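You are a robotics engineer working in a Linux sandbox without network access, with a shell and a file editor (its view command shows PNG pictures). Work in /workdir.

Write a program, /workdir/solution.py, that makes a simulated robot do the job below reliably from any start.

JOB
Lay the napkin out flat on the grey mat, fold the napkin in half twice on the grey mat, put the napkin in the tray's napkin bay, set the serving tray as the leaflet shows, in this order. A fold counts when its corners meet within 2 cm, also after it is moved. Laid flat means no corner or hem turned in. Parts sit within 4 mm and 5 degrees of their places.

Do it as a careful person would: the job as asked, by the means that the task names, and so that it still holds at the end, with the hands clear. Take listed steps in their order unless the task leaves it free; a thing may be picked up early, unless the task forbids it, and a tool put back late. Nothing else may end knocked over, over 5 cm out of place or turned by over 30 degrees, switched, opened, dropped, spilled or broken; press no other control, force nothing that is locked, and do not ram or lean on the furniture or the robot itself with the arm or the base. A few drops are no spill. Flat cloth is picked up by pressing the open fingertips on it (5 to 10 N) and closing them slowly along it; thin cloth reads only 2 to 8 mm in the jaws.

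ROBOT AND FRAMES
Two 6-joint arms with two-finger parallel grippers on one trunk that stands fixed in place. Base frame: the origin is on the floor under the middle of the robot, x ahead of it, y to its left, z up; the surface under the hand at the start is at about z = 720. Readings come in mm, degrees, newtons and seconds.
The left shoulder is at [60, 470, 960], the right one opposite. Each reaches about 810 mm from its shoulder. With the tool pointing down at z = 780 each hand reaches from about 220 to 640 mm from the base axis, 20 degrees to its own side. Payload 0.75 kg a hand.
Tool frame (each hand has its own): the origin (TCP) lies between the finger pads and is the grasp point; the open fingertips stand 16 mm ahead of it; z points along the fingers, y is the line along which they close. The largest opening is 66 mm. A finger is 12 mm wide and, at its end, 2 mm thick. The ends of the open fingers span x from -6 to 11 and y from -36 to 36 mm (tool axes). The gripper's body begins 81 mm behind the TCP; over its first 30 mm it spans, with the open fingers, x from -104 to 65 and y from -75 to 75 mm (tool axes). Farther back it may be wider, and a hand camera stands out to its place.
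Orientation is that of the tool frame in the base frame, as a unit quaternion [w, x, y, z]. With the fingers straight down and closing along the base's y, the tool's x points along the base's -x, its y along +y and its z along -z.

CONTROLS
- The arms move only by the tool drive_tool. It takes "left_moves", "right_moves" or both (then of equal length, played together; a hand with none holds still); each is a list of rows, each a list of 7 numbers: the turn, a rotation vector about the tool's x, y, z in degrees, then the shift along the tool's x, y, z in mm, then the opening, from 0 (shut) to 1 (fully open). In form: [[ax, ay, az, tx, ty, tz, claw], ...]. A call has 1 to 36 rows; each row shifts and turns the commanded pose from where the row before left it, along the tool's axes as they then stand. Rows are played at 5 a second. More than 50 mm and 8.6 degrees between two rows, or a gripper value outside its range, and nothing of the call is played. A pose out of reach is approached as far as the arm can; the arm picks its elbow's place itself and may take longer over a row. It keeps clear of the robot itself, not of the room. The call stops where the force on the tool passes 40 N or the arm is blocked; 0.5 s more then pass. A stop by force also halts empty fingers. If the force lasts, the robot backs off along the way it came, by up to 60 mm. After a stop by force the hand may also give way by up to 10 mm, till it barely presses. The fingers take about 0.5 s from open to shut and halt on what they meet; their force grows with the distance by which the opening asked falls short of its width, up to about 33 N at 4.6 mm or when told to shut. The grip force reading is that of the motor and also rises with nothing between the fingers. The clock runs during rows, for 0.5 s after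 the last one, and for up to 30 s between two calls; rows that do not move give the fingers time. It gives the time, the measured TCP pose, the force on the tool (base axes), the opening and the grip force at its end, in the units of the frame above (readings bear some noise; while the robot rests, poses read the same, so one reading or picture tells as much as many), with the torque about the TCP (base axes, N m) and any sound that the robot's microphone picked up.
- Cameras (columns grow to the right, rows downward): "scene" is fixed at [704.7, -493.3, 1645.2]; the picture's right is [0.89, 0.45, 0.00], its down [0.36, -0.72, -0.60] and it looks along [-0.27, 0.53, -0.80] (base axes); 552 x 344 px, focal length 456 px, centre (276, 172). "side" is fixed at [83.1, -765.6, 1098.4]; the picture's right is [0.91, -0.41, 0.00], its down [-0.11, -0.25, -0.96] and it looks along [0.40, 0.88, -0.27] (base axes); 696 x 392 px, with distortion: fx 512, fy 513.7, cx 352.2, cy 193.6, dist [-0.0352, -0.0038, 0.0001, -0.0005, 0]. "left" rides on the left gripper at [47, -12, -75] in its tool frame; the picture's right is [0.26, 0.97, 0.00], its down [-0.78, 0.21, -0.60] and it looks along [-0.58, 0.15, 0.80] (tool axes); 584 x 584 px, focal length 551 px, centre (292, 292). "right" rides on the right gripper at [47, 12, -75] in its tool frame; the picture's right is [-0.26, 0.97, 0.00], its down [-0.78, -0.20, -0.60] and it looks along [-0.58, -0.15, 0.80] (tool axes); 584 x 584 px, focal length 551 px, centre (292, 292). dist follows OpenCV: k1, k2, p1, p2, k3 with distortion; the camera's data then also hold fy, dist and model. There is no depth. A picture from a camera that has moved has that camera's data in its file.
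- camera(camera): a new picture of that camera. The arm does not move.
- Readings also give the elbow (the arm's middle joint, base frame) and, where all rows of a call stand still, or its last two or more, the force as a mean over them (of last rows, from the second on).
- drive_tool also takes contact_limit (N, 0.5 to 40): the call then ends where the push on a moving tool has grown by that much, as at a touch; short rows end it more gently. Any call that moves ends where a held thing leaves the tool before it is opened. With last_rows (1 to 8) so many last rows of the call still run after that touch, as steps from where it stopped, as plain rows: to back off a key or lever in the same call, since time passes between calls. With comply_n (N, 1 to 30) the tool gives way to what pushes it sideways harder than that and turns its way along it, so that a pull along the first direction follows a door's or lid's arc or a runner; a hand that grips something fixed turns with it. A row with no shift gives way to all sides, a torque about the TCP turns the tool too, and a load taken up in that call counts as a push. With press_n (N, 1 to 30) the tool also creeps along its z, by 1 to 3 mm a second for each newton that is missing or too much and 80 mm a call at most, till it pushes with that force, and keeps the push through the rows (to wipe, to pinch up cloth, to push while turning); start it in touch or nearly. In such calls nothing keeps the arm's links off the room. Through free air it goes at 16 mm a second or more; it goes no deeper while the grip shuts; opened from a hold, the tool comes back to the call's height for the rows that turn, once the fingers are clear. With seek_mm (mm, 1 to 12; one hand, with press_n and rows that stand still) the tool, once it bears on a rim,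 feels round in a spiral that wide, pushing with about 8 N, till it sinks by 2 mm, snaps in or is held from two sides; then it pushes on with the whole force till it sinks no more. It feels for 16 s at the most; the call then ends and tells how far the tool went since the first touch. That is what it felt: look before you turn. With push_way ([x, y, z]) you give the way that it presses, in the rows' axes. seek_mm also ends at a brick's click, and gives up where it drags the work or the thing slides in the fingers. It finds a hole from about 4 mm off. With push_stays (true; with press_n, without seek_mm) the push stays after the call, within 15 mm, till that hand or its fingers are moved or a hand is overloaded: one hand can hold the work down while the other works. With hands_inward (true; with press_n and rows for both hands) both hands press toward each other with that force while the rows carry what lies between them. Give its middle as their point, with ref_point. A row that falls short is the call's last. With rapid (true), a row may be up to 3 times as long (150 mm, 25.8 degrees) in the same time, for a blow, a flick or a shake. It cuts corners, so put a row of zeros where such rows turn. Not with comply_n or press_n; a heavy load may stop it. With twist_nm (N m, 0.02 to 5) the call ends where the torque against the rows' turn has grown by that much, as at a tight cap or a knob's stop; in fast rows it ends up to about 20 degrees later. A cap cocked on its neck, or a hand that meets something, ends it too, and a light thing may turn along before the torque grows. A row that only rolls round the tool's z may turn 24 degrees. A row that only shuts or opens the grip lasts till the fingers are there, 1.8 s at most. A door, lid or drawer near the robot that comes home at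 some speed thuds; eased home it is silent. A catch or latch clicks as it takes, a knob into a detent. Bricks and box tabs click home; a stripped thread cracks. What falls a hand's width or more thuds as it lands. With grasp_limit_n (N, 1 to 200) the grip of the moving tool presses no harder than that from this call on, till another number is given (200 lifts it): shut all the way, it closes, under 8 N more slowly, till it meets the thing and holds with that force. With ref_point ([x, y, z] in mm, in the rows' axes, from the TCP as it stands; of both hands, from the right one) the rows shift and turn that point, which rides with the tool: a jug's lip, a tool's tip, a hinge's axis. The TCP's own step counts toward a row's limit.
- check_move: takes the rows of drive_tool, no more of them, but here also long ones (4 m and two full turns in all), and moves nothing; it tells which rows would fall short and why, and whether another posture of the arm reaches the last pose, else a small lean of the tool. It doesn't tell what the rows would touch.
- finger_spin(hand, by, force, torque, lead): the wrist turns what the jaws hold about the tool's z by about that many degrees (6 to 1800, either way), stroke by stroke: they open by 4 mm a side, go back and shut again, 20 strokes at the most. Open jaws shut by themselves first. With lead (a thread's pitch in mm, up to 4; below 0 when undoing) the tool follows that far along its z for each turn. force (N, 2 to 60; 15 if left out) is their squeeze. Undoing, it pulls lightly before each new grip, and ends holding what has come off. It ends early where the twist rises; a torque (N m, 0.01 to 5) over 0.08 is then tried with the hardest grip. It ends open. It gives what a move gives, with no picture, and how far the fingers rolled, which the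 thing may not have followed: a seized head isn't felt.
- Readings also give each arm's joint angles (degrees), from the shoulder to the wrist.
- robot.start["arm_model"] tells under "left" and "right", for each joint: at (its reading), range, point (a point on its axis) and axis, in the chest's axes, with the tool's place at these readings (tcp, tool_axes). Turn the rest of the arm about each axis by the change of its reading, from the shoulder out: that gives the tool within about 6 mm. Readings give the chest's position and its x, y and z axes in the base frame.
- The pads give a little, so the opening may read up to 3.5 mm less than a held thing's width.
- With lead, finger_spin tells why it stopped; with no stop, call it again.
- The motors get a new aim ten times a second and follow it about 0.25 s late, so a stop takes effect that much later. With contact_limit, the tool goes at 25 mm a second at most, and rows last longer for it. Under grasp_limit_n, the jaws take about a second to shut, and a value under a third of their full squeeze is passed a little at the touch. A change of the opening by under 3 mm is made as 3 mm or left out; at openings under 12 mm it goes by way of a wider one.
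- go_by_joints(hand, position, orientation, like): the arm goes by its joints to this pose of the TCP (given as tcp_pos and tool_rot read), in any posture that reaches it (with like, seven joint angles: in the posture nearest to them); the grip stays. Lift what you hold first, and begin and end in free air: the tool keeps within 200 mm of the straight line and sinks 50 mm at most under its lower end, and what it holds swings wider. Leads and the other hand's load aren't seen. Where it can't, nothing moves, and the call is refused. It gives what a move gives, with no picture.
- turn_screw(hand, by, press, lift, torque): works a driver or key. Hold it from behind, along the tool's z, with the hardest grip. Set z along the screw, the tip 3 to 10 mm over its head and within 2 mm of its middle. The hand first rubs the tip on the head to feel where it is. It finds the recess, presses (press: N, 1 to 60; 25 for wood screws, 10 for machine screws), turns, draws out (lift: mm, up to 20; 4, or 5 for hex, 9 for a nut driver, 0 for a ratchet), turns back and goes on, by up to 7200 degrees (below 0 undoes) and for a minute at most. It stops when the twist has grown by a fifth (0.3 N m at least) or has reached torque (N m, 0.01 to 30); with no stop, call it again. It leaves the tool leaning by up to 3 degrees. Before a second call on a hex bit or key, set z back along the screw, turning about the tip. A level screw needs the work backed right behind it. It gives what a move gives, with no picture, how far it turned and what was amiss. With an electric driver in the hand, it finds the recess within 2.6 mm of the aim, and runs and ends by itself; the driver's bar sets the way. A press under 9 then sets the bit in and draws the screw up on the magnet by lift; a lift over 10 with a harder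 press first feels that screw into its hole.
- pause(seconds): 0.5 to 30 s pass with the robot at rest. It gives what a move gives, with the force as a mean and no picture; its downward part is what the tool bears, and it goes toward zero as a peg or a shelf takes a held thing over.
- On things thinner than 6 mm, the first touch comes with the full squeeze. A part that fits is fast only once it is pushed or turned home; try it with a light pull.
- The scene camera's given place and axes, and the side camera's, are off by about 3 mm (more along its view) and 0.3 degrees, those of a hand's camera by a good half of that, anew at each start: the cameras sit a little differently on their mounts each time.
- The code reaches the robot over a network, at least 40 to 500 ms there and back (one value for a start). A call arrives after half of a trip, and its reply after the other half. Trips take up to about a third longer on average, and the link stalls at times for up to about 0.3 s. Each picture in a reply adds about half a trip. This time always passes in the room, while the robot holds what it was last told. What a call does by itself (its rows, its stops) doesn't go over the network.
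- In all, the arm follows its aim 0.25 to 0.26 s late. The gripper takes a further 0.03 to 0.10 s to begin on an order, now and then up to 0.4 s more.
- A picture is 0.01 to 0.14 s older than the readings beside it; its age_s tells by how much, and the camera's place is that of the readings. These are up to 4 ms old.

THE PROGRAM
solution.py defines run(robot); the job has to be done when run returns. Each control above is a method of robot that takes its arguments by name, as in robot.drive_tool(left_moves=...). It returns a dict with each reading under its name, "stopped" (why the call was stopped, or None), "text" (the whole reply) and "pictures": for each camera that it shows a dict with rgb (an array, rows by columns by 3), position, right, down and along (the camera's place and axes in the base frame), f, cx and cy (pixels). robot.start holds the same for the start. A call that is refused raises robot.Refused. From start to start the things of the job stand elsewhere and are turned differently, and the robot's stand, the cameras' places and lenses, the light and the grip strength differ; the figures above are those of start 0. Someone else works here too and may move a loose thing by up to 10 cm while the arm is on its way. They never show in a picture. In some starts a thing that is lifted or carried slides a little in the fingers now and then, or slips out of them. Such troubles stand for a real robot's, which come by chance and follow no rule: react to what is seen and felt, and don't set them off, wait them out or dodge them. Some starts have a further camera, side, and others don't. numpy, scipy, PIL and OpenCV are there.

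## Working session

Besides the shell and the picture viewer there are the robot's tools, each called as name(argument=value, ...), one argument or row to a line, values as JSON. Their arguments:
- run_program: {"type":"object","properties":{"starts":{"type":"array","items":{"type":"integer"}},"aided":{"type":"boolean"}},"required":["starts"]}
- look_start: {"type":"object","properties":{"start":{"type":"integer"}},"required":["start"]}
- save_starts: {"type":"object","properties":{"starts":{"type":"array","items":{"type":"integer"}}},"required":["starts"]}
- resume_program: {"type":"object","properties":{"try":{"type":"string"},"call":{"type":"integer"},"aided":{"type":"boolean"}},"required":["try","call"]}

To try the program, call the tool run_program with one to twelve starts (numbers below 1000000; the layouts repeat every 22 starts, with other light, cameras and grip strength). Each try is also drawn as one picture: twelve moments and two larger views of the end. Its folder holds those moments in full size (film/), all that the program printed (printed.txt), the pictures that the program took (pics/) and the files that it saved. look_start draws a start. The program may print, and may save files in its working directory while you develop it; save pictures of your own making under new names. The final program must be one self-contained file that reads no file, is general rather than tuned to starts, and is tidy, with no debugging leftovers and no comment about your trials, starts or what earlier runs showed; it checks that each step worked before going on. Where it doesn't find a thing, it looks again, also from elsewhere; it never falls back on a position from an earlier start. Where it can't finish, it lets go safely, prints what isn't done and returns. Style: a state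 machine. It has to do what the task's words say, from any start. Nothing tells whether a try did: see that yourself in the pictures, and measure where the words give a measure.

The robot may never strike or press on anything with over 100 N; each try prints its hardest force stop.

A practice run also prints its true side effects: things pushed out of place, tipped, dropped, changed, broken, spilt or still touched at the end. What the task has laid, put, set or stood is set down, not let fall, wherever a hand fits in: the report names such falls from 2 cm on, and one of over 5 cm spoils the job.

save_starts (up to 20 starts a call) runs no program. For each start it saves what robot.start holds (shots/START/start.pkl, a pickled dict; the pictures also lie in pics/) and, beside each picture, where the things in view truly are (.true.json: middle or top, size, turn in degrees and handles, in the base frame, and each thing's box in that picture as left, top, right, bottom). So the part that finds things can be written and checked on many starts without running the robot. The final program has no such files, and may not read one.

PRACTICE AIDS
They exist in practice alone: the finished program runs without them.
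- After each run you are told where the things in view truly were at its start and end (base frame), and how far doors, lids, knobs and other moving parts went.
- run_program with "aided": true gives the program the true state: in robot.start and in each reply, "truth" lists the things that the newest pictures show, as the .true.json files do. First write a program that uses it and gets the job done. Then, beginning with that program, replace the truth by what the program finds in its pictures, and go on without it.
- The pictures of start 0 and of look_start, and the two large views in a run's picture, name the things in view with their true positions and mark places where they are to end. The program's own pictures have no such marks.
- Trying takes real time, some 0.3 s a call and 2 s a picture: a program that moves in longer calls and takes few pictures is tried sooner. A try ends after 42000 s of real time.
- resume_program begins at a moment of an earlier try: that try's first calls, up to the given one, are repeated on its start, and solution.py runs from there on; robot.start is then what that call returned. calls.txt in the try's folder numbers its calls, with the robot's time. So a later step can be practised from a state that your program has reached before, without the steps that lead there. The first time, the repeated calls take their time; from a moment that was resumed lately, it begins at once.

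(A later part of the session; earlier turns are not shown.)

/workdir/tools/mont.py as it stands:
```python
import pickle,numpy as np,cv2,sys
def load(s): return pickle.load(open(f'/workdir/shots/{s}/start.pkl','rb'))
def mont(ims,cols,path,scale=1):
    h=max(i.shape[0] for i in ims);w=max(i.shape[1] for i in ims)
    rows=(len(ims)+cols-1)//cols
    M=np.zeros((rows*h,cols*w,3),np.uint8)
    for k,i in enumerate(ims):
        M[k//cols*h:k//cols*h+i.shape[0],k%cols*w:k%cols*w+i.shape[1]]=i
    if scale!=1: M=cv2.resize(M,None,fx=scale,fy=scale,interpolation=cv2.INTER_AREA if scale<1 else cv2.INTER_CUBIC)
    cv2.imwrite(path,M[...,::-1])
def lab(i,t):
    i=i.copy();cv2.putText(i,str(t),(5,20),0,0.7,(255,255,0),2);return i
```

View /workdir/view/scenes0.png

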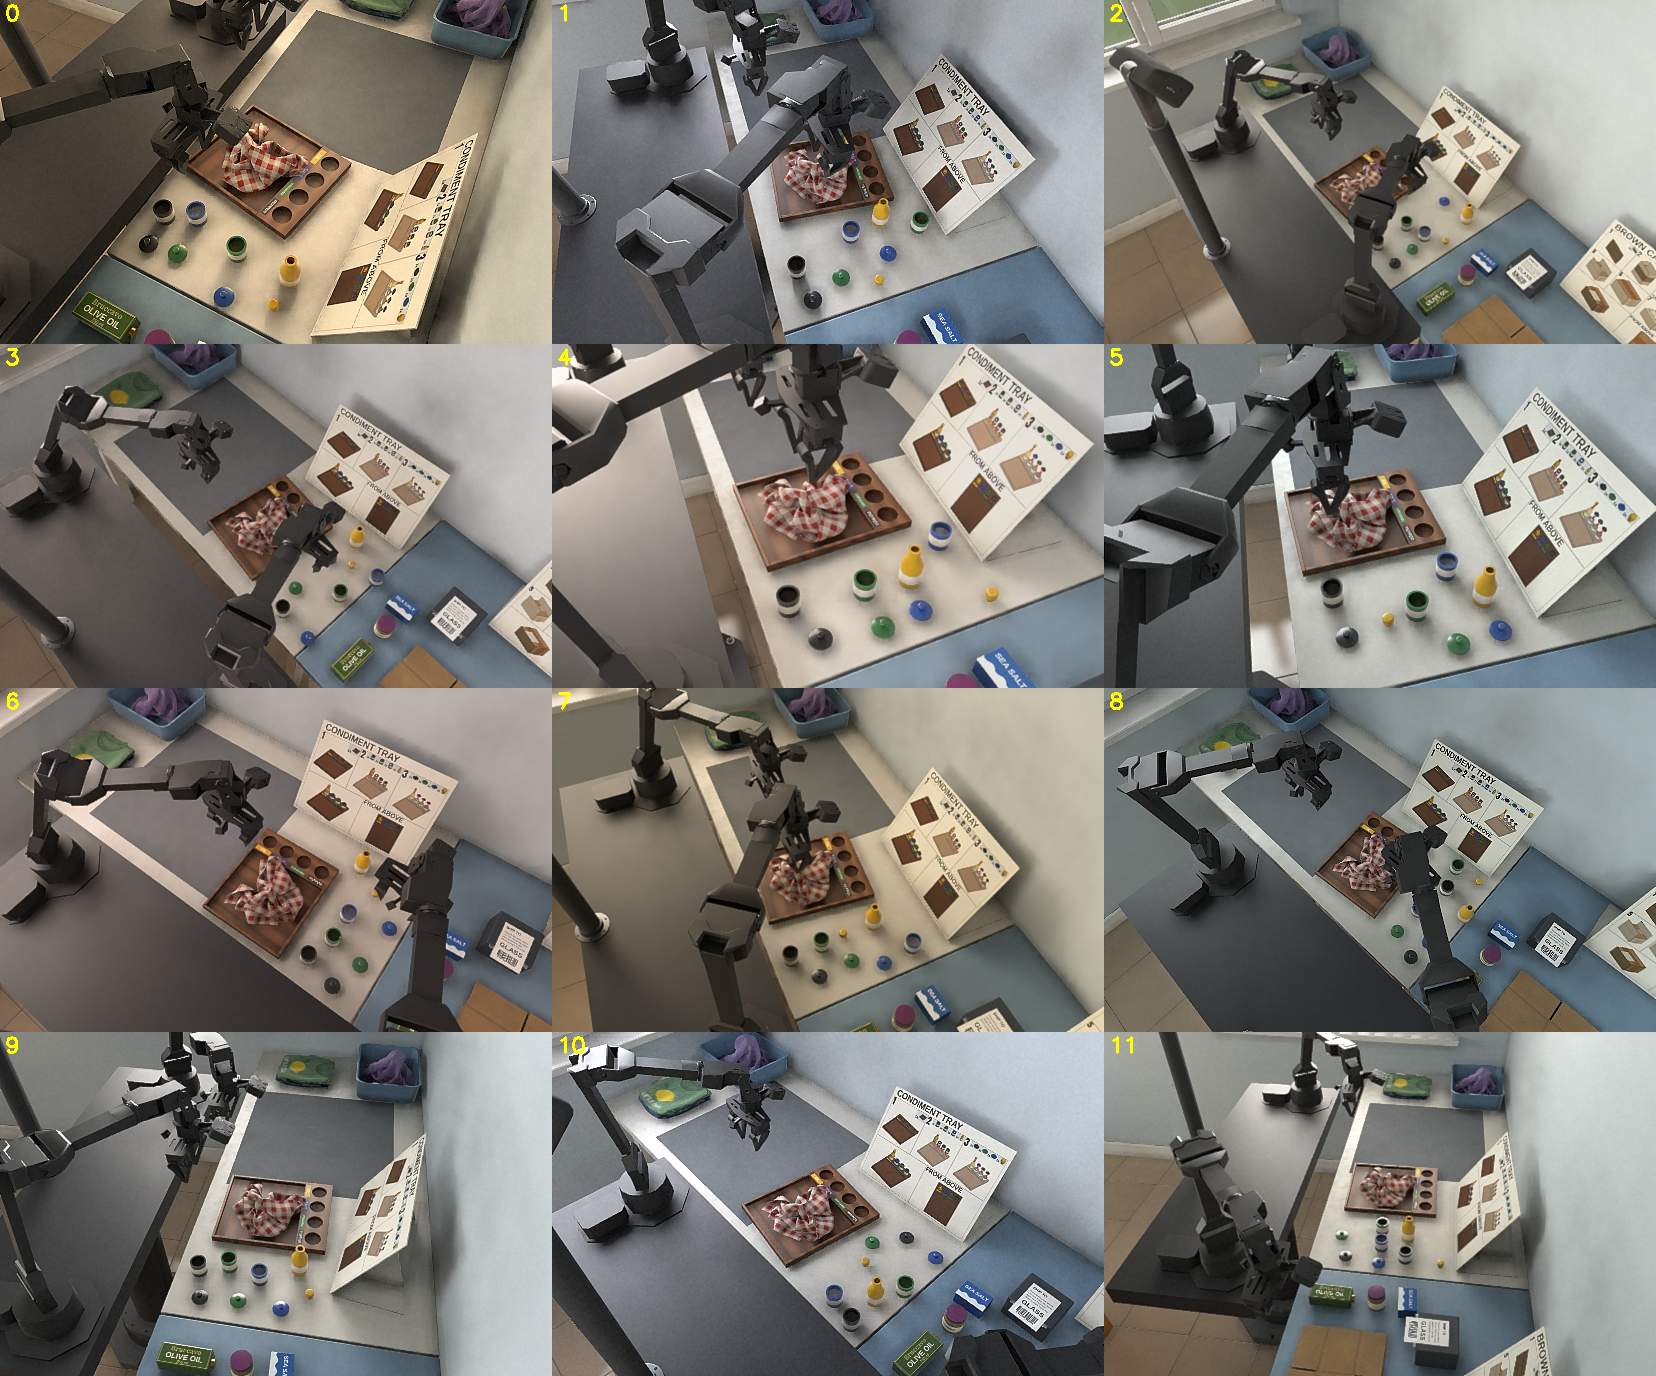

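View /workdir/view/scenes1.png

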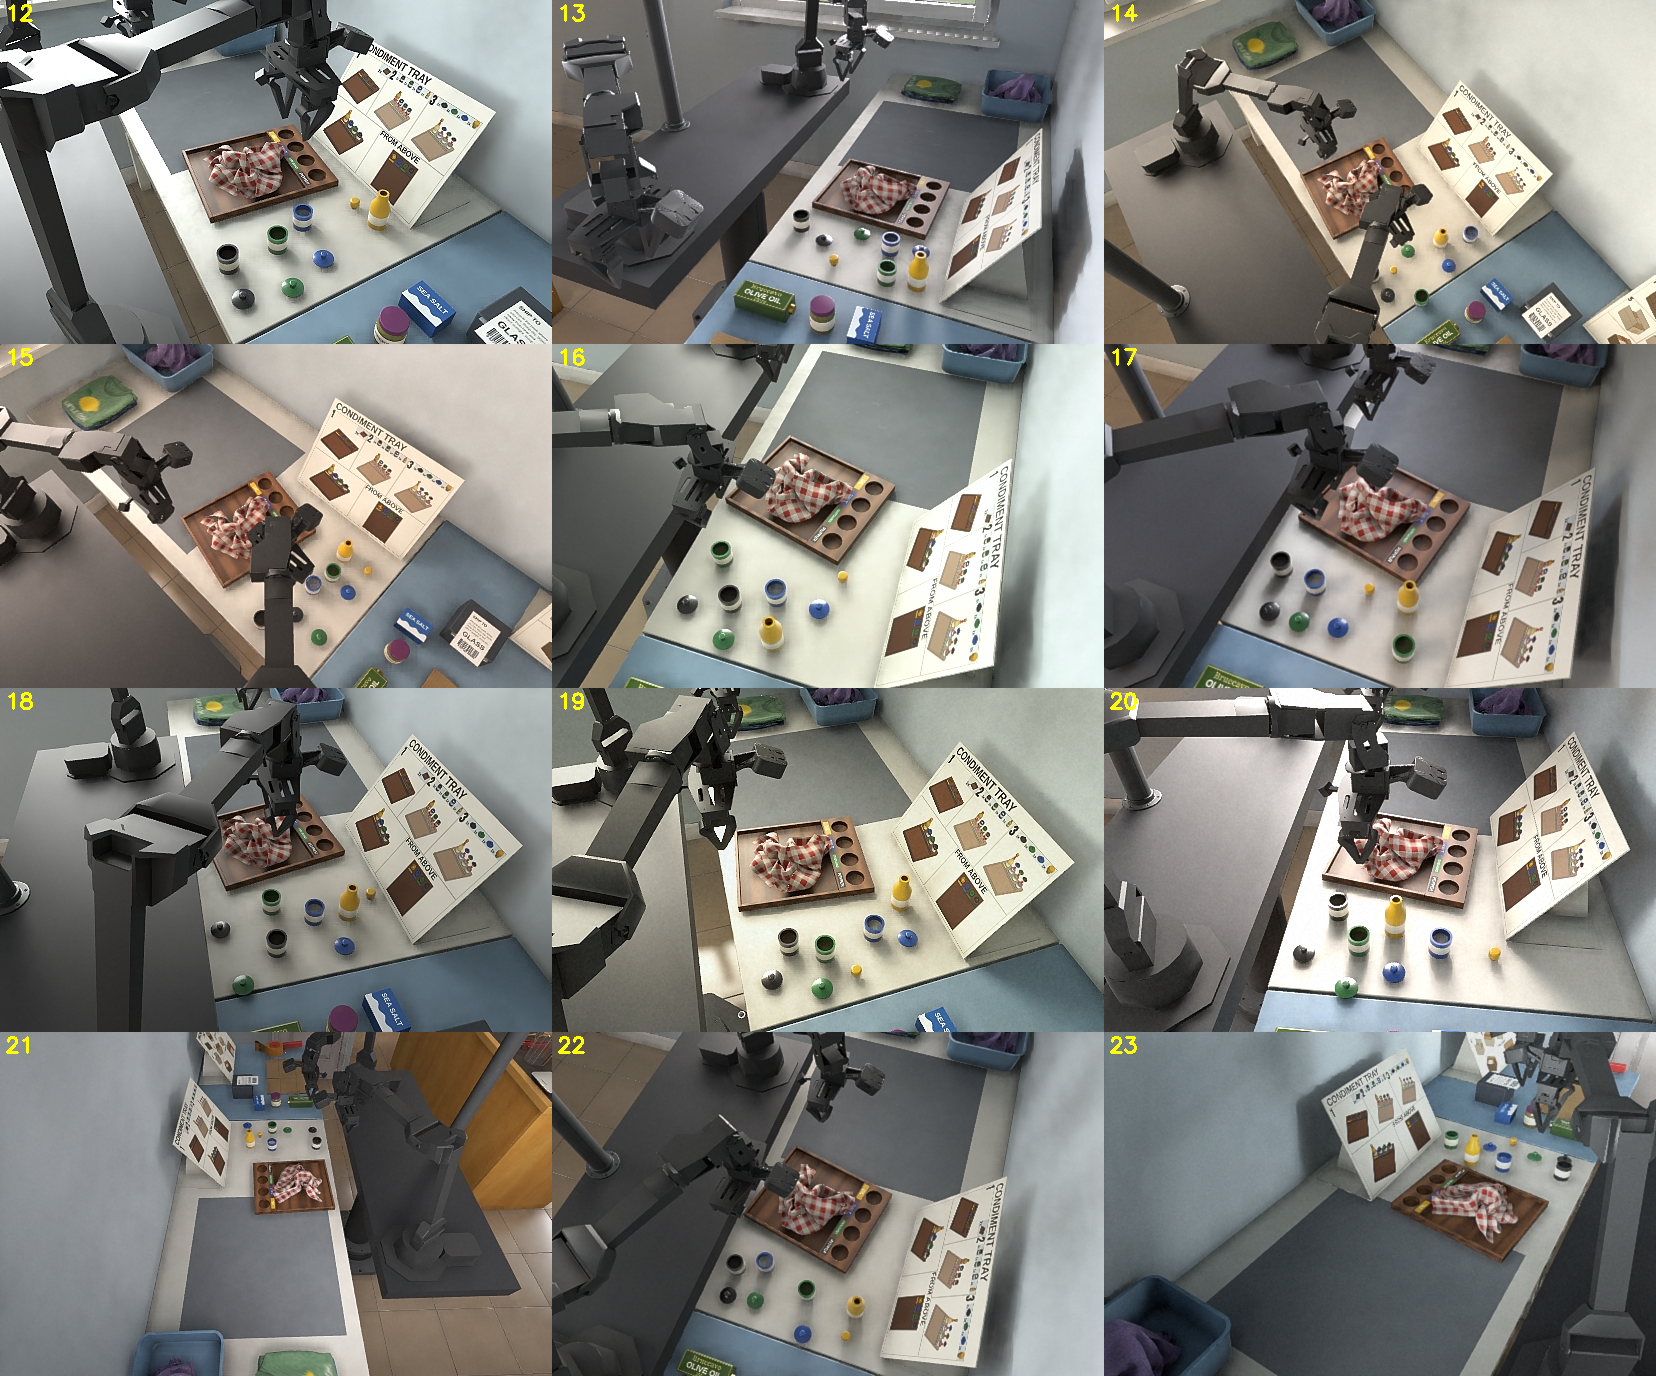

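```bash
cd /workdir; cat >> tools/mont.py <<'E'
import json,glob
def truth(s):
    T={}
    for f in sorted(glob.glob(f'/workdir/shots/{s}/pics/*.true.json')):
        for x in json.load(open(f))['things']: T[x['name']]=x
    return T
E
python3 -c "
import sys;sys.path.insert(0,'tools')
from mont import *
np.set_printoptions(suppress=True,linewidth=200,precision=0)
for s in range(24):
    T=truth(s);t=T['serving tray'];a=np.radians(t['yaw']+90);R=np.array([[np.cos(a),np.sin(a),0],[-np.sin(a),np.cos(a),0],[0,0,1]])
    n=T['napkin']
    print(s,[list(map(int,R@(np.array(c)-t['centre']))) for c in n['own_corners']],n['top_z'],'leaf',T['tray leaflet']['centre'][:2],T['tray leaflet']['yaw'])
for s in range(22):
    T=truth(s);d=load(s)
    print(s,' '.join(k[:4]+str([int(v) for v in T[k]['centre'][:2]]) for k in ['oil cruet','yellow stopper','salt pot','blue lid','oregano pot','green lid','pepper pot','black lid']), 'L',np.array(d['left_tcp_pos']),'R',np.array(d['right_tcp_pos']))
for s in range(40):
    d=load(s);p=d['pictures']['side'];print(s,p['position'],p['f'],p['rgb'].shape[:2],d['pictures']['scene']['rgb'].shape[:2],d['pictures']['left']['rgb'].shape[:2],d['pictures']['left']['f'],d['pictures']['right']['f'],'dist' in d['pictures']['scene'],'dist' in d['pictures']['left'],d['chest position'],d['left_grip_width'])
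S=set()
for s in range(40): S|=set(truth(s))
print(S)
"
```

```text
0 [[-117, 92, -3], [-85, -77, -3], [-35, -16, 67], [61, 88, -3]] 803.0 leaf [732.0, -8.0] -90.0Traceback (most recent call last):
  File "<string>", line 8, in <module>
    print(s,[list(map(int,R@(np.array(c)-t['centre']))) for c in n['own_corners']],n['top_z'],'leaf',T['tray leaflet']['centre'][:2],T['tray leaflet']['yaw'])
                                                                                                     ~^^^^^^^^^^^^^^^^
KeyError: 'tray leaflet'
```

```bash
cd /workdir; python3 -c "
import sys;sys.path.insert(0,'tools')
from mont import *
np.set_printoptions(suppress=True,linewidth=200,precision=0)
for s in range(24):
    T=truth(s);t=T['serving tray'];a=np.radians(t['yaw']+90);R=np.array([[np.cos(a),np.sin(a),0],[-np.sin(a),np.cos(a),0],[0,0,1]])
    n=T['napkin'];L=T.get('tray leaflet')
    print(s,[list(map(int,R@(np.array(c)-t['centre']))) for c in n['own_corners']],n['top_z'],'leaf',L and (L['centre'][:2],L['yaw']))
for s in range(22):
    T=truth(s);d=load(s)
    print(s,' '.join(k[:4]+str([int(v) for v in T[k]['centre'][:2]]) for k in ['oil cruet','yellow stopper','salt pot','blue lid','oregano pot','green lid','pepper pot','black lid'] if k in T), 'L',np.array(d['left_tcp_pos']),'R',np.array(d['right_tcp_pos']))
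for s in range(0,40,3):
    d=load(s);p=d['pictures']['side'];print(s,p['position'],p['f'],p['rgb'].shape[:2],d['pictures']['scene']['rgb'].shape[:2],d['pictures']['left']['rgb'].shape[:2],d['pictures']['left']['f'],d['pictures']['right']['f'],'dist' in d['pictures']['scene'],'dist' in d['pictures']['left'],d['chest position'],d['left_grip_width'])
S=set()
for s in range(40): S|=set(truth(s))
print(S)
"
```

```text
0 [[-117, 92, -3], [-85, -77, -3], [-35, -16, 67], [61, 88, -3]] 803.0 leaf ([732.0, -8.0], -90.0)
1 [[-118, 91, -3], [-85, -78, -3], [-34, -16, 67], [62, 88, -3]] 803.0 leaf None
2 [[-118, 90, -3], [-85, -78, -3], [-34, -17, 67], [61, 88, -3]] 803.0 leaf None
3 [[-119, 91, -3], [-85, -78, -3], [-35, -17, 67], [61, 88, -3]] 803.0 leaf None
4 [[-119, 91, -3], [-86, -78, -3], [-35, -17, 67], [60, 88, -3]] 803.0 leaf None
5 [[-119, 91, -3], [-86, -78, -3], [-34, -17, 67], [60, 88, -3]] 803.0 leaf None
6 [[-120, 90, -3], [-85, -78, -3], [-35, -17, 67], [60, 88, -3]] 803.0 leaf None
7 [[-119, 91, -3], [-85, -77, -3], [-35, -17, 67], [60, 90, -3]] 803.0 leaf None
8 [[-119, 90, -3], [-85, -77, -3], [-35, -16, 67], [60, 90, -3]] 803.0 leaf None
9 [[-119, 91, -3], [-85, -79, -3], [-34, -17, 67], [61, 90, -3]] 803.0 leaf None
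10 [[-118, 91, -3], [-86, -77, -3], [-34, -17, 67], [61, 88, -3]] 803.0 leaf None
11 [[-119, 91, -3], [-85, -78, -3], [-35, -17, 67], [60, 89, -3]] 803.0 leaf None
12 [[-119, 91, -3], [-85, -78, -3], [-35, -17, 67], [61, 88, -3]] 803.0 leaf None
13 [[-118, 91, -3], [-85, -78, -3], [-34, -17, 67], [61, 88, -3]] 803.0 leaf None
14 [[-118, 92, -3], [-85, -77, -3], [-34, -17, 67], [61, 88, -3]] 803.0 leaf None
15 [[-119, 91, -3], [-85, -78, -3], [-35, -16, 67], [60, 89, -3]] 803.0 leaf None
16 [[-118, 91, -3], [-85, -77, -3], [-34, -16, 67], [60, 89, -3]] 803.0 leaf None
17 [[-118, 91, -3], [-85, -78, -3], [-34, -17, 67], [61, 88, -3]] 803.0 leaf ([730.0, -124.0], -90.0)
18 [[-119, 90, -3], [-85, -78, -3], [-34, -16, 67], [60, 89, -3]] 803.0 leaf ([704.0, -18.0], -89.0)
19 [[-119, 91, -3], [-85, -77, -3], [-35, -17, 67], [60, 90, -3]] 803.0 leaf None
20 [[-117, 92, -3], [-85, -77, -3], [-34, -16, 67], [62, 89, -3]] 803.0 leaf None
21 [[-118, 92, -3], [-86, -77, -3], [-34, -17, 67], [61, 88, -3]] 803.0 leaf None
22 [[-117, 92, -3], [-85, -77, -3], [-35, -16, 67], [61, 88, -3]] 803.0 leaf None
23 [[-118, 91, -3], [-85, -78, -3], [-34, -17, 67], [62, 88, -3]] 803.0 leaf ([768.0, -94.0], -90.0)
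0 oil [547, -129] yell[545, -200] salt[290, -90] blue[442, -228] oreg[417, -126] gree[299, -188] pepp[219, -120] blac[228, -198] L [ 307.  176. 1069.] R [ 336. -106. 1010.]
1 oil [522, -203] yell[449, -365] salt[429, -223] blue[502, -304] oreg[615, -254] gree[365, -326] pepp[268, -273] blac[283, -357] L [ 279.   71. 1055.] R [ 358. -214. 1064.]
2 oil [614, -340] yell[484, -372] salt[437, -308] blue[602, -227] oreg[411, -233] gree[367, -326] pepp[277, -239] blac[281, -336] L [ 280.   68. 1054.] R [ 380. -251. 1007.]
3 oil [654, -321] yell[579, -370] salt[600, -454] blue[311, -444] oreg[478, -413] gree[394, -305] pepp[315, -332] blac[547, -304] L [ 348.   54. 1008.] R [ 366. -353. 1031.]
4 oil [547, -326] yell[668, -422] salt[651, -262] blue[530, -399] oreg[452, -319] gree[449, -405] pepp[307, -300] blac[336, -386] L [349.  48. 983.] R [ 350. -316. 1075.]
5 oil [634, -120] yell[432, -130] salt[583, -38] blue[636, -201] oreg[492, -119] gree[548, -208] pepp[337, -48] blac[348, -145] L [ 347.  232. 1075.] R [ 344.  -75. 1037.]
6 oil [603, -199] yell[549, -279] salt[442, -247] blue[480, -364] oreg[357, -249] gree[341, -349] pepp[275, -221] blac[250, -316] L [ 348.   57. 1019.] R [ 404. -347. 1022.]
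7 oil [510, -237] yell[414, -237] salt[576, -349] blue[480, -361] oreg[345, -241] gree[401, -319] pepp[251, -245] blac[302, -325] L [ 341.   90. 1024.] R [ 308. -173. 1062.]
8 oil [500, -188] yell[632, -152] salt[408, -65] blue[351, -159] oreg[621, -63] gree[309, -61] pepp[534, -86] blac[277, -147] L [ 340.  307. 1068.] R [ 351.  -38. 1027.]
9 oil [582, -164] yell[621, -247] salt[481, -214] blue[553, -298] oreg[391, -186] gree[440, -292] pepp[313, -213] blac[339, -299] L [ 340.   91. 1018.] R [ 315. -159. 1049.]
10 oil [350, -143] yell[411, -47] salt[269, -73] blue[573, -166] oreg[427, -177] gree[478, -9] pepp[255, -151] blac[566, -64] L [333. 336. 982.] R [ 384. -628.  943.]
11 oil [561, -192] yell[673, -303] salt[477, -245] blue[478, -318] oreg[471, -167] gree[338, -212] pepp[560, -287] blac[368, -304] L [ 341.   91. 1045.] R [ 307. -737. 1064.]
12 oil [653, -349] yell[638, -282] salt[502, -270] blue[487, -378] oreg[422, -300] gree[396, -407] pepp[310, -296] blac[301, -384] L [ 285.   42. 1047.] R [ 434. -342. 1063.]
13 oil [652, -290] yell[451, -296] salt[565, -201] blue[639, -182] oreg[583, -301] gree[482, -171] pepp[321, -196] blac[398, -230] L [ 330.  125. 1040.] R [ 314. -730. 1056.]
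14 oil [549, -239] yell[370, -237] salt[639, -277] blue[523, -317] oreg[388, -354] gree[445, -208] pepp[307, -213] blac[313, -289] L [ 339.   96. 1034.] R [ 360. -211.  999.]
15 oil [620, -204] yell[626, -287] salt[481, -202] blue[538, -285] oreg[548, -218] gree[388, -306] pepp[312, -167] blac[389, -220] L [ 269.  106. 1064.] R [ 381. -169.  988.]
16 oil [466, -344] yell[559, -166] salt[438, -250] blue[533, -250] oreg[287, -196] gree[370, -372] pepp[351, -292] blac[265, -325] L [ 335.  110. 1042.] R [ 341. -241.  991.]
17 oil [512, -187] yell[425, -185] salt[311, -214] blue[394, -286] oreg[536, -288] gree[312, -302] pepp[222, -200] blac[244, -303] L [334. 113. 983.] R [ 363. -205. 1044.]
18 oil [503, -117] yell[572, -83] salt[423, -112] blue[464, -202] oreg[335, -61] gree[235, -243] pepp[320, -173] blac[209, -98] L [ 354.  295. 1062.] R [ 341.  -88. 1011.]
19 oil [643, -55] yell[480, -200] salt[551, -117] blue[619, -153] oreg[432, -135] gree[403, -212] pepp[362, -96] blac[310, -164] L [ 338.  246. 1083.] R [ 282.  -59. 1063.]
20 oil [426, -248] yell[625, -300] salt[519, -291] blue[432, -356] oreg[358, -301] gree[347, -398] pepp[303, -215] blac[252, -328] L [ 350.   39. 1025.] R [ 379. -333. 1027.]
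21 oil [624, -165] yell[579, -228] salt[520, -147] blue[642, -306] oreg[516, -268] gree[440, -265] pepp[308, -151] blac[314, -263] L [ 274.   93. 1058.] R [ 361. -209.  987.]
0 [  83. -766. 1098.] 512.0 (392, 696) (344, 552) (584, 584) 550.6 550.6 False False [-0.0, -0.2, 960.0] 66.1
3 [ 246. -988. 1320.] 509.4 (392, 696) (344, 552) (584, 584) 550.6 550.6 False False [-0.0, 0.1, 959.9] 66.0
6 [ 105. -878. 1194.] 501.9 (392, 696) (344, 552) (584, 584) 550.6 550.6 False False [-0.1, 0.0, 960.0] 65.9
9 [ -142. -1052.  1235.] 512.0 (392, 696) (344, 552) (584, 584) 550.6 550.6 False False [0.0, 0.1, 960.1] 66.1
12 [ -307. -1471.  1479.] 512.0 (392, 696) (344, 552) (584, 584) 550.6 550.6 False False [-0.1, -0.0, 960.1] 65.9
15 [  26. -770. 1138.] 503.3 (392, 696) (344, 552) (584, 584) 550.6 550.6 False False [0.0, 0.0, 959.9] 66.0
18 [  652. -1119.  1282.] 512.0 (392, 696) (344, 552) (584, 584) 550.6 550.6 False False [-0.1, -0.1, 960.0] 66.1
21 [ 288. -869. 1142.] 512.0 (392, 696) (344, 552) (584, 584) 550.6 550.6 False False [-0.0, 0.1, 959.8] 65.9
24 [ -244. -1420.  1624.] 512.0 (392, 696) (344, 552) (584, 584) 550.6 550.6 False False [0.2, 0.1, 959.8] 66.0
27 [-210. -484. 1259.] 512.0 (392, 696) (344, 552) (584, 584) 550.6 550.6 False False [0.0, -0.1, 959.9] 66.0
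30 [  97. -713. 1153.] 512.0 (392, 696) (344, 552) (584, 584) 550.6 550.6 False False [0.0, -0.1, 959.9] 66.0
33 [ 128. -805. 1210.] 483.1 (392, 696) (344, 552) (584, 584) 550.6 550.6 False False [-0.2, -0.0, 960.0] 66.1
36 [ 124. -885. 1071.] 512.0 (392, 696) (344, 552) (584, 584) 550.6 550.6 False False [0.1, -0.1, 959.9] 66.0
39 [  128. -1205.  1160.] 512.0 (392, 696) (344, 552) (584, 584) 550.6 550.6 False False [-0.0, -0.1, 959.9] 66.0
{'yellow stopper', 'brown carton', 'pepper pot', 'blue lid', 'brown carton left bottom flap', 'brown carton right wall', 'olive oil tin', 'caper jar', 'brown carton back top flap', 'salt pot', 'oregano pot', 'sea salt box', 'brown carton front bottom flap', 'brown carton back bottom flap', 'grey mat', 'tray leaflet', 'brown carton left wall', 'brown carton back wall', "tray's napkin bay", 'black lid', 'shipping label', 'serving tray', 'oil cruet', 'napkin', 'green lid'}
```

```bash
cd /workdir; python3 -c "
import sys;sys.path.insert(0,'tools')
from mont import *
for s in range(40):
    T=truth(s)
    if \"tray's napkin bay\" in T: print(s,T[\"tray's napkin bay\"],T['serving tray'])
" | head -5
python3 -c "
import sys;sys.path.insert(0,'/workdir/tools')
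from mont import *
mont([lab(load(s)['pictures'][c]['rgb'],s) for s,c in [(1,'left'),(4,'left'),(9,'left'),(5,'right'),(12,'right'),(10,'left')]],3,f'/workdir/view/h.png')
"
```

```text
2 {'name': "tray's napkin bay", 'top': [365.0, 15.0, 726.0], 'size': [250.0, 232.0], 'yaw': -85.0} {'name': 'serving tray', 'centre': [405.0, 19.0, 730.0], 'size': [270.0, 330.0, 20.0], 'yaw': -85.0, 'tilt': 0, 'foot_top_z': [720.0, 740.0], 'box': [241, 187, 430, 268]}
3 {'name': "tray's napkin bay", 'top': [449.0, -75.0, 726.0], 'size': [250.0, 232.0], 'yaw': -96.0} {'name': 'serving tray', 'centre': [489.0, -79.0, 730.0], 'size': [270.0, 330.0, 20.0], 'yaw': -96.0, 'tilt': 0, 'foot_top_z': [720.0, 740.0], 'box': [263, 157, 434, 243]}
4 {'name': "tray's napkin bay", 'top': [416.0, -65.0, 726.0], 'size': [250.0, 232.0], 'yaw': -89.0} {'name': 'serving tray', 'centre': [456.0, -64.0, 730.0], 'size': [270.0, 330.0, 20.0], 'yaw': -89.0, 'tilt': 0, 'foot_top_z': [720.0, 740.0], 'box': [253, 207, 440, 277]}
5 {'name': "tray's napkin bay", 'top': [402.0, 168.0, 726.0], 'size': [250.0, 232.0], 'yaw': -87.0} {'name': 'serving tray', 'centre': [442.0, 171.0, 730.0], 'size': [270.0, 330.0, 20.0], 'yaw': -87.0, 'tilt': 0, 'foot_top_z': [720.0, 740.0], 'box': [369, 174, 550, 273]}
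6 {'name': "tray's napkin bay", 'top': [345.0, -21.0, 726.0], 'size': [250.0, 232.0], 'yaw': -89.0} {'name': 'serving tray', 'centre': [385.0, -20.0, 730.0], 'size': [270.0, 330.0, 20.0], 'yaw': -89.0, 'tilt': 0, 'foot_top_z': [720.0, 740.0], 'box': [236, 189, 438, 286]}
```

View /workdir/view/h.png

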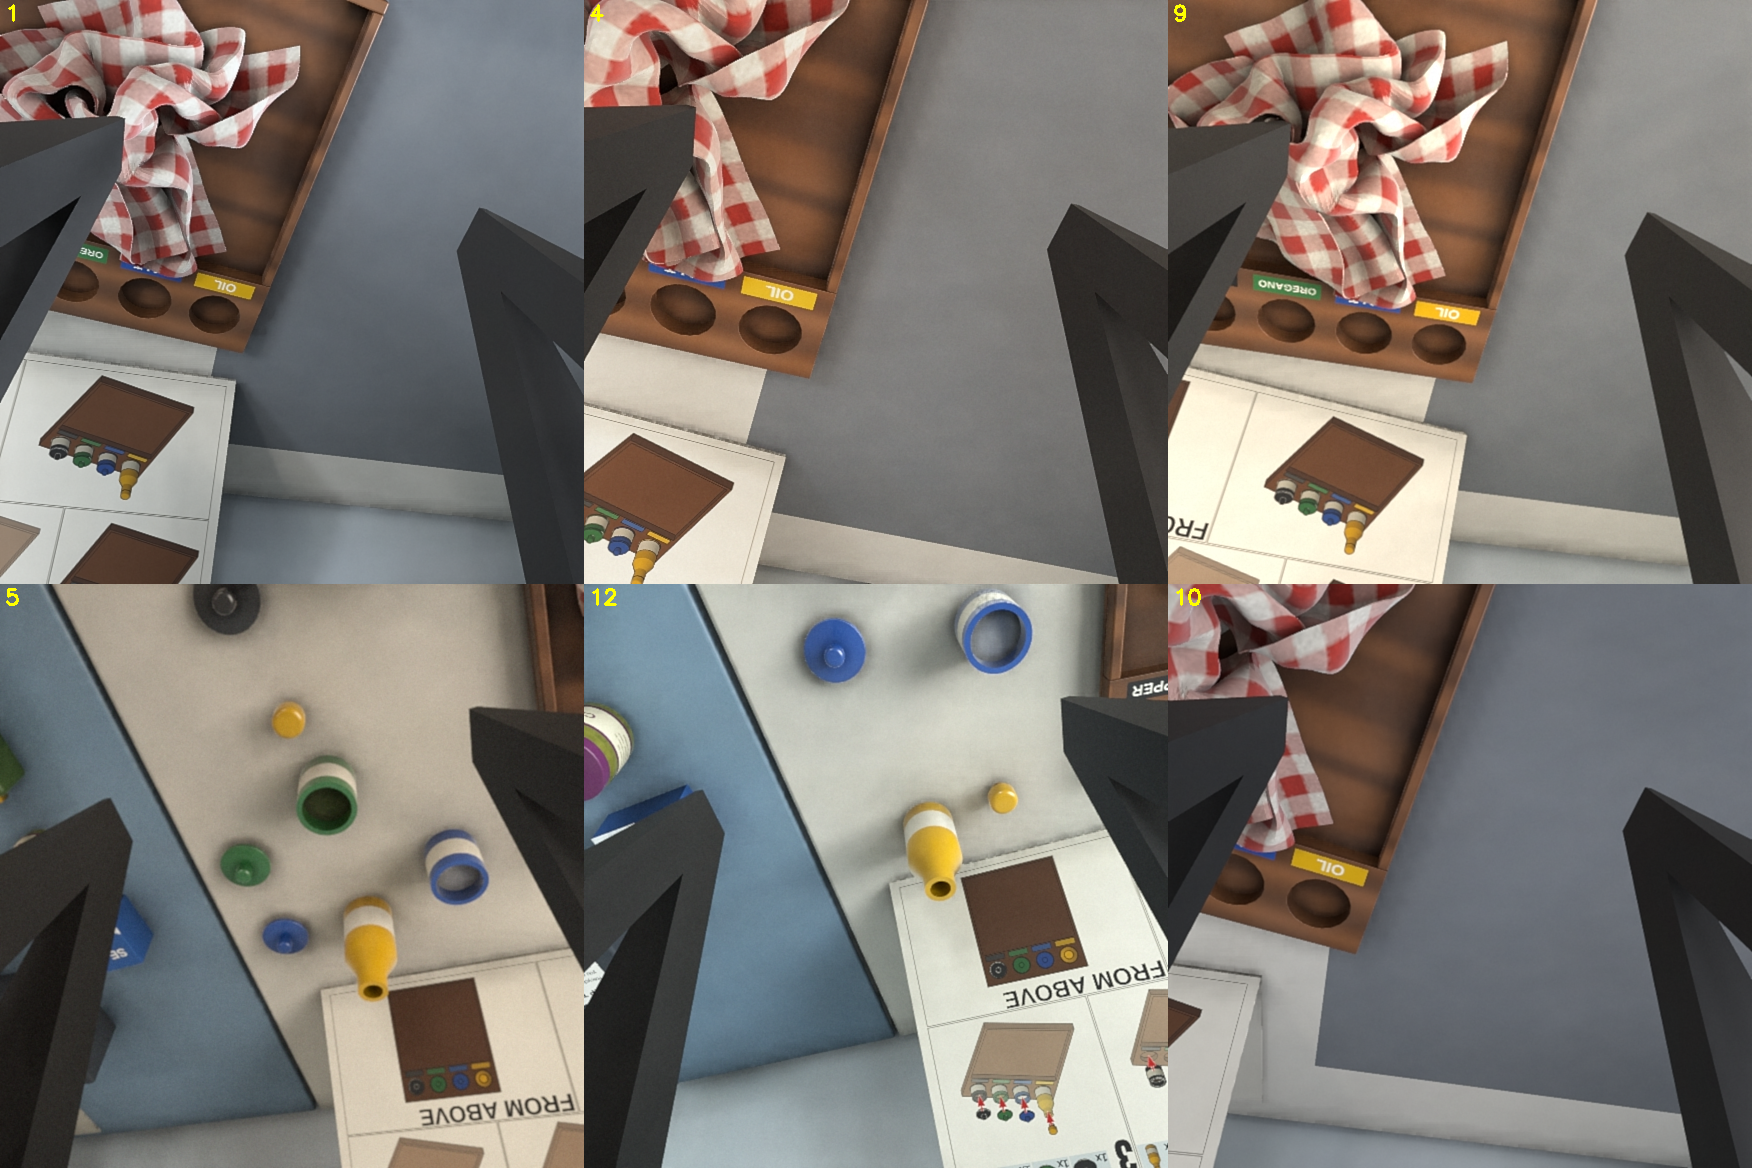

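```bash
cd /workdir; cat > solution.py <<'E'
import numpy as np, time, os, pickle, cv2
from scipy.spatial.transform import Rotation as Rot
np.set_printoptions(suppress=True,precision=1,linewidth=200)
def q2R(q): return Rot.from_quat([q[1],q[2],q[3],q[0]]).as_matrix()
def show(r,h='left'):
    R=q2R(r[h+'_tool_rot'])
    print('t',r['time'],r[h+'_tcp_pos'],Rot.from_matrix(R@np.diag([-1,1,-1.])).as_rotvec(degrees=True),r[h+'_force'],r[h+'_joint angles'],r['stopped'],list(r.get('pictures',{})),round(time.time()-T0,1))
def run(robot):
    global T0; T0=time.time()
    print(os.getcwd(), os.listdir('.'), [a for a in dir(robot) if not a.startswith('_')])
    show(robot.start)
    r=robot.drive_tool(left_moves=[[0,0,0,0,0,0,1]]); show(r); print(r['text']); print(r.keys())
    for k in range(3):
        r=robot.drive_tool(left_moves=[[0,0,0,0,0,0,1]]); show(r)
    for d in ([0,40,0],[0,-40,0],[0,0,40],[0,0,-40],[-40,0,0],[40,0,0]):
        r=robot.drive_tool(left_moves=[[0,0,0,*d,1]]*3); show(r)
        r=robot.pause(seconds=1); show(r)
    for k in range(6):
        r=robot.drive_tool(left_moves=[[0,0,0,0,2,0,1]]); show(r)
    for k in range(6):
        r=robot.drive_tool(left_moves=[[0,0,0,0,0,2,1]]); show(r)
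    r=robot.check_move(left_moves=[[0,0,0,-500,0,300,1]]); print(r)
    r=robot.camera(camera='left'); print(r.keys(), r['text']); print(time.time()-T0)
    r=robot.camera(camera='scene'); print(time.time()-T0)
    print(r.get('truth'))
E
```

```text
(no output)
```

run_program(
  starts=[0],
  aided=true,
)

```text
start 0: the program ran to its end; ended at 34 s after 31 calls; force stops 0; side effects: none; picture: runs/003_start0/film.png
truly, at the start (base frame, mm): napkin middle [333.0, 119.0, 747.0], its own corners [[267.0, 235.0, 727.0], [263.0, 62.0, 727.0], [325.0, 111.0, 797.0], [442.0, 194.0, 727.0]], 21% lying open; grey mat top [468.0, 520.0, 720.0], turned -90.0 degrees; serving tray middle [363.0, 120.0, 730.0], turned -102.0 degrees; oil cruet middle [547.0, -129.0, 767.0], turned -163.0 degrees; yellow stopper middle [545.0, -200.0, 733.0], turned -137.0 degrees; salt pot middle [290.0, -90.0, 743.0], turned 93.0 degrees; blue lid middle [442.0, -228.0, 732.0], turned -61.0 degrees; oregano pot middle [417.0, -126.0, 743.0], turned -5.0 degrees; green lid middle [299.0, -188.0, 732.0], turned -81.0 degrees; pepper pot middle [219.0, -120.0, 743.0], turned 157.0 degrees; black lid middle [228.0, -198.0, 732.0], turned -110.0 degrees; caper jar middle [393.0, -375.0, 753.0], turned -90.0 degrees; olive oil tin middle [262.0, -375.0, 740.0], turned 0.0 degrees; sea salt box middle [483.0, -370.0, 740.0], turned -86.0 degrees; tray leaflet middle [732.0, -8.0, 853.0], turned -90.0 degrees
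truly, at the end (base frame, mm): napkin middle [333.0, 119.0, 747.0], its own corners [[267.0, 235.0, 727.0], [263.0, 62.0, 727.0], [325.0, 111.0, 797.0], [442.0, 194.0, 727.0]], 21% lying open; grey mat top [468.0, 520.0, 720.0], turned -90.0 degrees; serving tray middle [363.0, 120.0, 730.0], turned -102.0 degrees; oil cruet middle [547.0, -129.0, 767.0], turned -163.0 degrees; yellow stopper middle [545.0, -200.0, 733.0], turned -137.0 degrees; salt pot middle [290.0, -90.0, 743.0], turned 93.0 degrees; blue lid middle [442.0, -228.0, 732.0], turned -61.0 degrees; oregano pot middle [417.0, -126.0, 743.0], turned -5.0 degrees; green lid middle [299.0, -188.0, 732.0], turned -81.0 degrees; pepper pot middle [219.0, -120.0, 743.0], turned 157.0 degrees; black lid middle [228.0, -198.0, 732.0], turned -110.0 degrees; caper jar middle [393.0, -375.0, 753.0], turned -90.0 degrees; olive oil tin middle [262.0, -375.0, 740.0], turned 0.0 degrees; sea salt box middle [483.0, -370.0, 740.0], turned -86.0 degrees; tray leaflet middle [732.0, -8.0, 853.0], turned -90.0 degrees
]}, {'name': 'tray leaflet', 'centre': [732.0, -8.0, 853.0], 'size': [420.0, 193.0, 265.0], 'yaw': -90.0, 'tilt': 0, 'foot_top_z': [720.0, 985.0]}], 'pictures': {}}
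dict_keys(['stopped', 'text', 'taken', 'truth', 'pictures']) taken
20.38372564315796
20.781977653503418
[{'name': 'napkin', 'centre': [333.0, 119.0, 747.0], 'corners': [[364.0, 22.0, 734.0], [442.0, 194.0, 727.0], [267.0, 235.0, 727.0], [263.0, 62.0, 727.0]], 'top_z': 803.0, 'own_corners': [[267.0, 235.0, 727.0], [263.0, 62.0, 727.0], [325.0, 111.0, 797.0], [442.0, 194.0, 727.0]], 'lies_open': 0.21}, {'name': 'grey mat', 'top': [468.0, 520.0, 720.0], 'size': [560.0, 540.0], 'yaw': -90.0}, {'name': 'serving tray', 'centre': [363.0, 120.0, 730.0], 'size': [270.0, 330.0, 20.0], 'yaw': -102.0, 'tilt': 0, 'foot_top_z': [720.0, 740.0]}, {'name': 'oil cruet', 'centre': [547.0, -129.0, 767.0], 'size': [44.0, 44.0, 95.0], 'yaw': -163.0, 'tilt': 0, 'foot_top_z': [720.0, 815.0]}, {'name': 'yellow stopper', 'centre': [545.0, -200.0, 733.0], 'size': [23.0, 23.0, 26.0], 'yaw': -137.0, 'tilt': 0, 'foot_top_z': [720.0, 746.0]}, {'name': 'salt pot', 'centre': [290.0, -90.0, 743.0], 'size': [44.0, 44.0, 46.0], 'yaw': 93.0, 'tilt': 0, 'foot_top_z': [720.0, 766.0]}, {'name': 'blue lid', 'centre': [442.0, -228.0, 732.0], 'size': [44.0, 44.0, 25.0], 'yaw': -61.0, 'tilt': 0, 'foot_top_z': [720.0, 745.0]}, {'name': 'oregano pot', 'centre': [417.0, -126.0, 743.0], 'size': [44.0, 44.0, 46.0], 'yaw': -5.0, 'tilt': 0, 'foot_top_z': [720.0, 766.0]}, {'name': 'green lid', 'centre': [299.0, -188.0, 732.0], 'size': [44.0, 44.0, 25.0], 'yaw': -81.0, 'tilt': 0, 'foot_top_z': [720.0, 745.0]}, {'name': 'pepper pot', 'centre': [219.0, -120.0, 743.0], 'size': [44.0, 44.0, 46.0], 'yaw': 157.0, 'tilt': 0, 'foot_top_z': [720.0, 766.0]}, {'name': 'black lid', 'centre': [228.0, -198.0, 732.0], 'size': [44.0, 44.0, 25.0], 'yaw': -110.0, 'tilt': 0, 'foot_top_z': [720.0, 745.0]}, {'name': 'caper jar', 'centre': [393.0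, -375.0, 753.0], 'size': [52.0, 52.0, 65.0], 'yaw': -90.0, 'tilt': 0, 'foot_top_z': [720.0, 785.0]}, {'name': 'olive oil tin', 'centre': [262.0, -375.0, 740.0], 'size': [133.0, 54.0, 40.0], 'yaw': 0.0, 'tilt': 0, 'foot_top_z': [720.0, 760.0]}, {'name': 'sea salt box', 'centre': [483.0, -370.0, 740.0], 'size': [80.0, 54.0, 40.0], 'yaw': -86.0, 'tilt': 0, 'foot_top_z': [720.0, 760.0]}, {'name': 'tray leaflet', 'centre': [732.0, -8.0, 853.0], 'size': [420.0, 193.0, 265.0], 'yaw': -90.0, 'tilt': 0, 'foot_top_z': [720.0, 985.0]}]
```

```bash
cd /workdir; ls runs/003_start0 runs/003_start0/*/ | head -50; cut -c1-330 runs/003_start0/printed.txt | head -70; head -5 runs/003_start0/calls.txt | cut -c1-300
```

```text
runs/003_start0:
calls.txt
film
film.png
pics
printed.txt
solution.py

runs/003_start0/film/:
00_0s.png
01_5s.png
02_5s.png
03_11s.png
04_17s.png
05_23s.png
06_23s.png
07_28s.png
08_34s.png
09_34s.png
10_34s.png
11_34s.png

runs/003_start0/pics/:
000_left.json
000_left.png
000_right.json
000_right.png
000_scene.json
000_scene.png
000_side.json
000_side.png
035_left.json
035_left.png
037_scene.json
037_scene.png
/workdir/runs/003_start0 ['.link', 'solution.py', 'printed.txt', 'pics'] ['Refused', 'start']
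t 0.0 [306.9, 175.7, 1069.4] [ 0.7  0.5 -0.2] [-0.4, -0.5, 0.3] [50.0, 5.4, 0.0, 81.5, -0.1, 93.9, 49.8] None ['scene', 'right', 'left', 'side'] 0.0
t 0.9 [306.6, 175.7, 1069.3] [ 0.6  0.5 -0.1] [0.5, -1.5, 0.5] [50.0, 5.4, 0.0, 81.5, 0.0, 93.9, 49.8] None [] 0.6
time: 0.9
left_tcp_pos: [306.6, 175.7, 1069.3]
left_tool_rot: [-0.004, 0.001, 1.0, 0.005]
left_force: [0.5, -1.5, 0.5]
left_mean force: [0.1, -0.61, 1.02]
left_ft_torque: [0.08, -0.02, 0.05]
left_grip_width: 66.1
left_grip_force: 0.1
left_joint angles: [50.0, 5.4, 0.0, 81.5, 0.0, 93.9, 49.8]
left_elbow: [115.9, 403.1, 1252.9]
right_tcp_pos: [336.2, -105.4, 1010.3]
right_tool_rot: [-0.005, -0.002, 1.0, -0.006]
right_force: [-0.7, -2.7, -1.7]
right_mean force: [-1.4, -1.65, -1.27]
right_ft_torque: [0.15, -0.14, 0.0]
right_grip_width: 66.1
right_grip_force: 0.2
right_joint angles: [52.8, 20.5, 0.0, 71.4, 0.1, 89.0, 52.6]
right_elbow: [157.0, -342.0, 1220.1]
left joints allow a turn about the tool's z of: [220.0, -120.0]
chest position: [-0.0, -0.2, 960.0]
chest axes: [[1.0, 0.0, 0.0], [0.0, 1.0, 0.0], [0.0, 0.0, 1.0]]
dict_keys(['stopped', 'text', 'time', 'left_tcp_pos', 'left_tool_rot', 'left_force', 'left_mean force', 'left_ft_torque', 'left_grip_width', 'left_grip_force', 'left_joint angles', 'left_elbow', 'right_tcp_pos', 'right_tool_rot', 'right_force', 'right_mean force', 'right_ft_torque', 'right_grip_width', 'right_grip_force', 'right
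t 1.8 [306.6, 175.7, 1069.3] [ 0.6  0.5 -0.1] [1.5, -2.1, 0.5] [50.0, 5.4, 0.0, 81.5, 0.0, 93.9, 49.8] None [] 1.1
t 2.8 [306.6, 175.7, 1069.3] [ 0.6  0.5 -0.1] [0.8, 0.0, 0.3] [50.0, 5.4, 0.0, 81.5, 0.0, 93.9, 49.8] None [] 1.7
t 3.7 [306.6, 175.8, 1069.2] [ 0.6  0.5 -0.1] [0.1, -0.5, -0.5] [50.0, 5.4, 0.0, 81.5, 0.0, 93.9, 49.8] None [] 2.3
t 5.1 [308.4, 292.5, 1070.3] [0.6 1.  0. ] [5.7, -4.3, 3.2] [35.5, -9.5, 0.0, 98.7, 0.1, 92.0, 35.5] None [] 3.1
t 6.8 [308.0, 292.8, 1069.8] [0.7 1.  0. ] [4.6, -4.6, 2.9] [35.5, -9.5, 0.0, 98.8, 0.1, 92.0, 35.4] None [] 4.1
t 8.1 [304.5, 177.0, 1070.0] [ 0.5  0.5 -0.2] [-4.1, 4.9, -4.3] [50.1, 4.7, 0.0, 82.3, 0.1, 93.6, 49.9] None [] 4.9
t 9.8 [305.5, 175.9, 1070.5] [ 0.5  0.3 -0.2] [-4.1, 5.9, -3.2] [50.1, 5.0, 0.0, 81.9, 0.0, 93.7, 49.9] None [] 5.9
t 11.1 [305.8, 176.0, 954.9] [ 0.1  0.1 -0.1] [-0.1, -0.7, 3.3] [50.1, 7.7, 0.0, 100.7, 0.0, 71.8, 50.0] None [] 6.7
t 12.8 [305.7, 176.1, 953.9] [ 0.1  0.1 -0.1] [-0.8, -0.6, 2.5] [50.1, 7.7, 0.0, 100.9, 0.0, 71.6, 50.0] None [] 7.8
t 14.2 [306.3, 175.1, 1060.4] [ 1.4  1.1 -0.1] [1.0, -2.0, -3.4] [50.1, 6.0, 0.0, 82.5, 0.0, 93.3, 50.0] None [] 8.6
t 15.9 [306.2, 175.3, 1061.7] [ 1.3  1.1 -0.1] [0.7, -1.9, -2.7] [50.1, 5.9, 0.0, 82.3, 0.0, 93.5, 50.0] None [] 9.6
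t 17.2 [425.2, 176.5, 1069.2] [0.3 0.5 0.2] [-7.9, 5.9, -4.1] [38.8, 24.1, 0.0, 54.5, 0.0, 102.2, 39.0] None [] 10.5
t 18.9 [425.9, 176.1, 1069.8] [0.3 0.5 0.2] [-7.8, 6.8, -5.4] [38.8, 24.3, 0.0, 54.1, 0.0, 102.3, 38.9] None [] 11.6
t 20.3 [307.7, 173.8, 1066.6] [ 1.   0.8 -0.3] [5.9, -7.3, 3.0] [50.1, 6.1, 0.0, 81.1, 0.0, 94.1, 49.8] None [] 12.4
t 22.0 [307.5, 174.6, 1066.2] [ 1.1  0.9 -0.2] [5.6, -7.4, 2.8] [50.1, 6.0, 0.0, 81.3, 0.0, 94.1, 49.8] None [] 13.4
t 22.9 [307.2, 175.6, 1065.6] [ 1.1  0.9 -0.1] [6.7, -7.1, 3.0] [50.0, 5.8, 0.0, 81.7, 0.0, 93.9, 49.8] None [] 14.0
t 23.9 [307.9, 177.7, 1065.8] [1.1 0.9 0. ] [5.9, -7.0, 4.0] [49.7, 5.6, 0.0, 81.9, 0.0, 93.9, 49.7] None [] 14.6
t 24.8 [307.7, 179.2, 1065.9] [1.1 0.9 0. ] [5.7, -7.3, 3.4] [49.6, 5.4, 0.0, 82.2, 0.0, 93.9, 49.5] None [] 15.2
t 25.8 [307.2, 181.2, 1065.9] [1.1 0.9 0. ] [5.5, -7.5, 3.2] [49.5, 5.0, 0.0, 82.7, 0.0, 93.7, 49.4] None [] 15.7
t 26.7 [307.8, 183.2, 1065.7] [ 1.1  0.9 -0.1] [5.4, -5.6, 3.0] [49.2, 4.8, 0.0, 83.1, 0.0, 93.6, 49.1] None [] 16.2
t 27.6 [307.3, 184.9, 1065.5] [ 1.1  0.9 -0.1] [4.4, -6.8, 3.5] [49.1, 4.4, 0.0, 83.5, 0.0, 93.5, 48.9] None [] 16.7
t 28.5 [307.3, 185.7, 1064.3] [ 1.1  0.9 -0.1] [6.5, -5.5, 1.5] [49.0, 4.3, 0.0, 83.9, 0.0, 93.2, 48.9] None [] 17.2
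t 29.4 [307.4, 185.2, 1063.2] [ 1.   0.8 -0.1] [4.5, -6.5, 4.0] [49.0, 4.3, 0.0, 84.1, 0.0, 92.9, 48.9] None [] 17.8
t 30.4 [308.0, 185.4, 1060.9] [ 1.   0.8 -0.1] [5.7, -6.1, 3.1] [49.0, 4.3, 0.0, 84.6, 0.0, 92.4, 48.8] None [] 18.2
t 31.3 [307.6, 185.4, 1058.6] [ 1.   0.8 -0.1] [5.6, -6.6, 2.2] [49.0, 4.3, 0.0, 85.0, 0.0, 92.0, 48.8] None [] 18.7
t 32.2 [307.4, 186.1, 1056.3] [ 1.1  0.9 -0.1] [5.5, -6.7, 3.3] [49.0, 4.2, 0.0, 85.5, 0.0, 91.7, 48.8] None [] 19.2
t 33.2 [307.5, 185.9, 1054.8] [ 1.1  0.8 -0.1] [5.9, -5.8, 3.9] [49.0, 4.2, 0.0, 85.8, 0.0, 91.3, 48.8] None [] 19.7
{'stopped': None, 'text': 'left hand would fall short: row 1 (row 1: the arm is stretched; short by 268.0 mm and 0.0 degrees; no clear posture reaches the last pose from here)', 'left hand would fall short': 'row 1 (row 1: the arm is stretched; short by 268.0 mm and 0.0 degrees; no clear posture reaches the last pose from here)'
dict_keys(['stopped', 'text', 'taken', 'truth', 'pictures']) taken
20.38372564315796
20.781977653503418
[{'name': 'napkin', 'centre': [333.0, 119.0, 747.0], 'corners': [[364.0, 22.0, 734.0], [442.0, 194.0, 727.0], [267.0, 235.0, 727.0], [263.0, 62.0, 727.0]], 'top_z': 803.0, 'own_corners': [[267.0, 235.0, 727.0], [263.0, 62.0, 727.0], [325.0, 111.0, 797.0], [442.0, 194.0, 727.0]], 'lies_open': 0.21}, {'name': 'grey mat', 'top': [4
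1 0.9 s drive_tool
2 1.8 s drive_tool
3 2.8 s drive_tool
4 3.7 s drive_tool
5 5.1 s drive_tool
```

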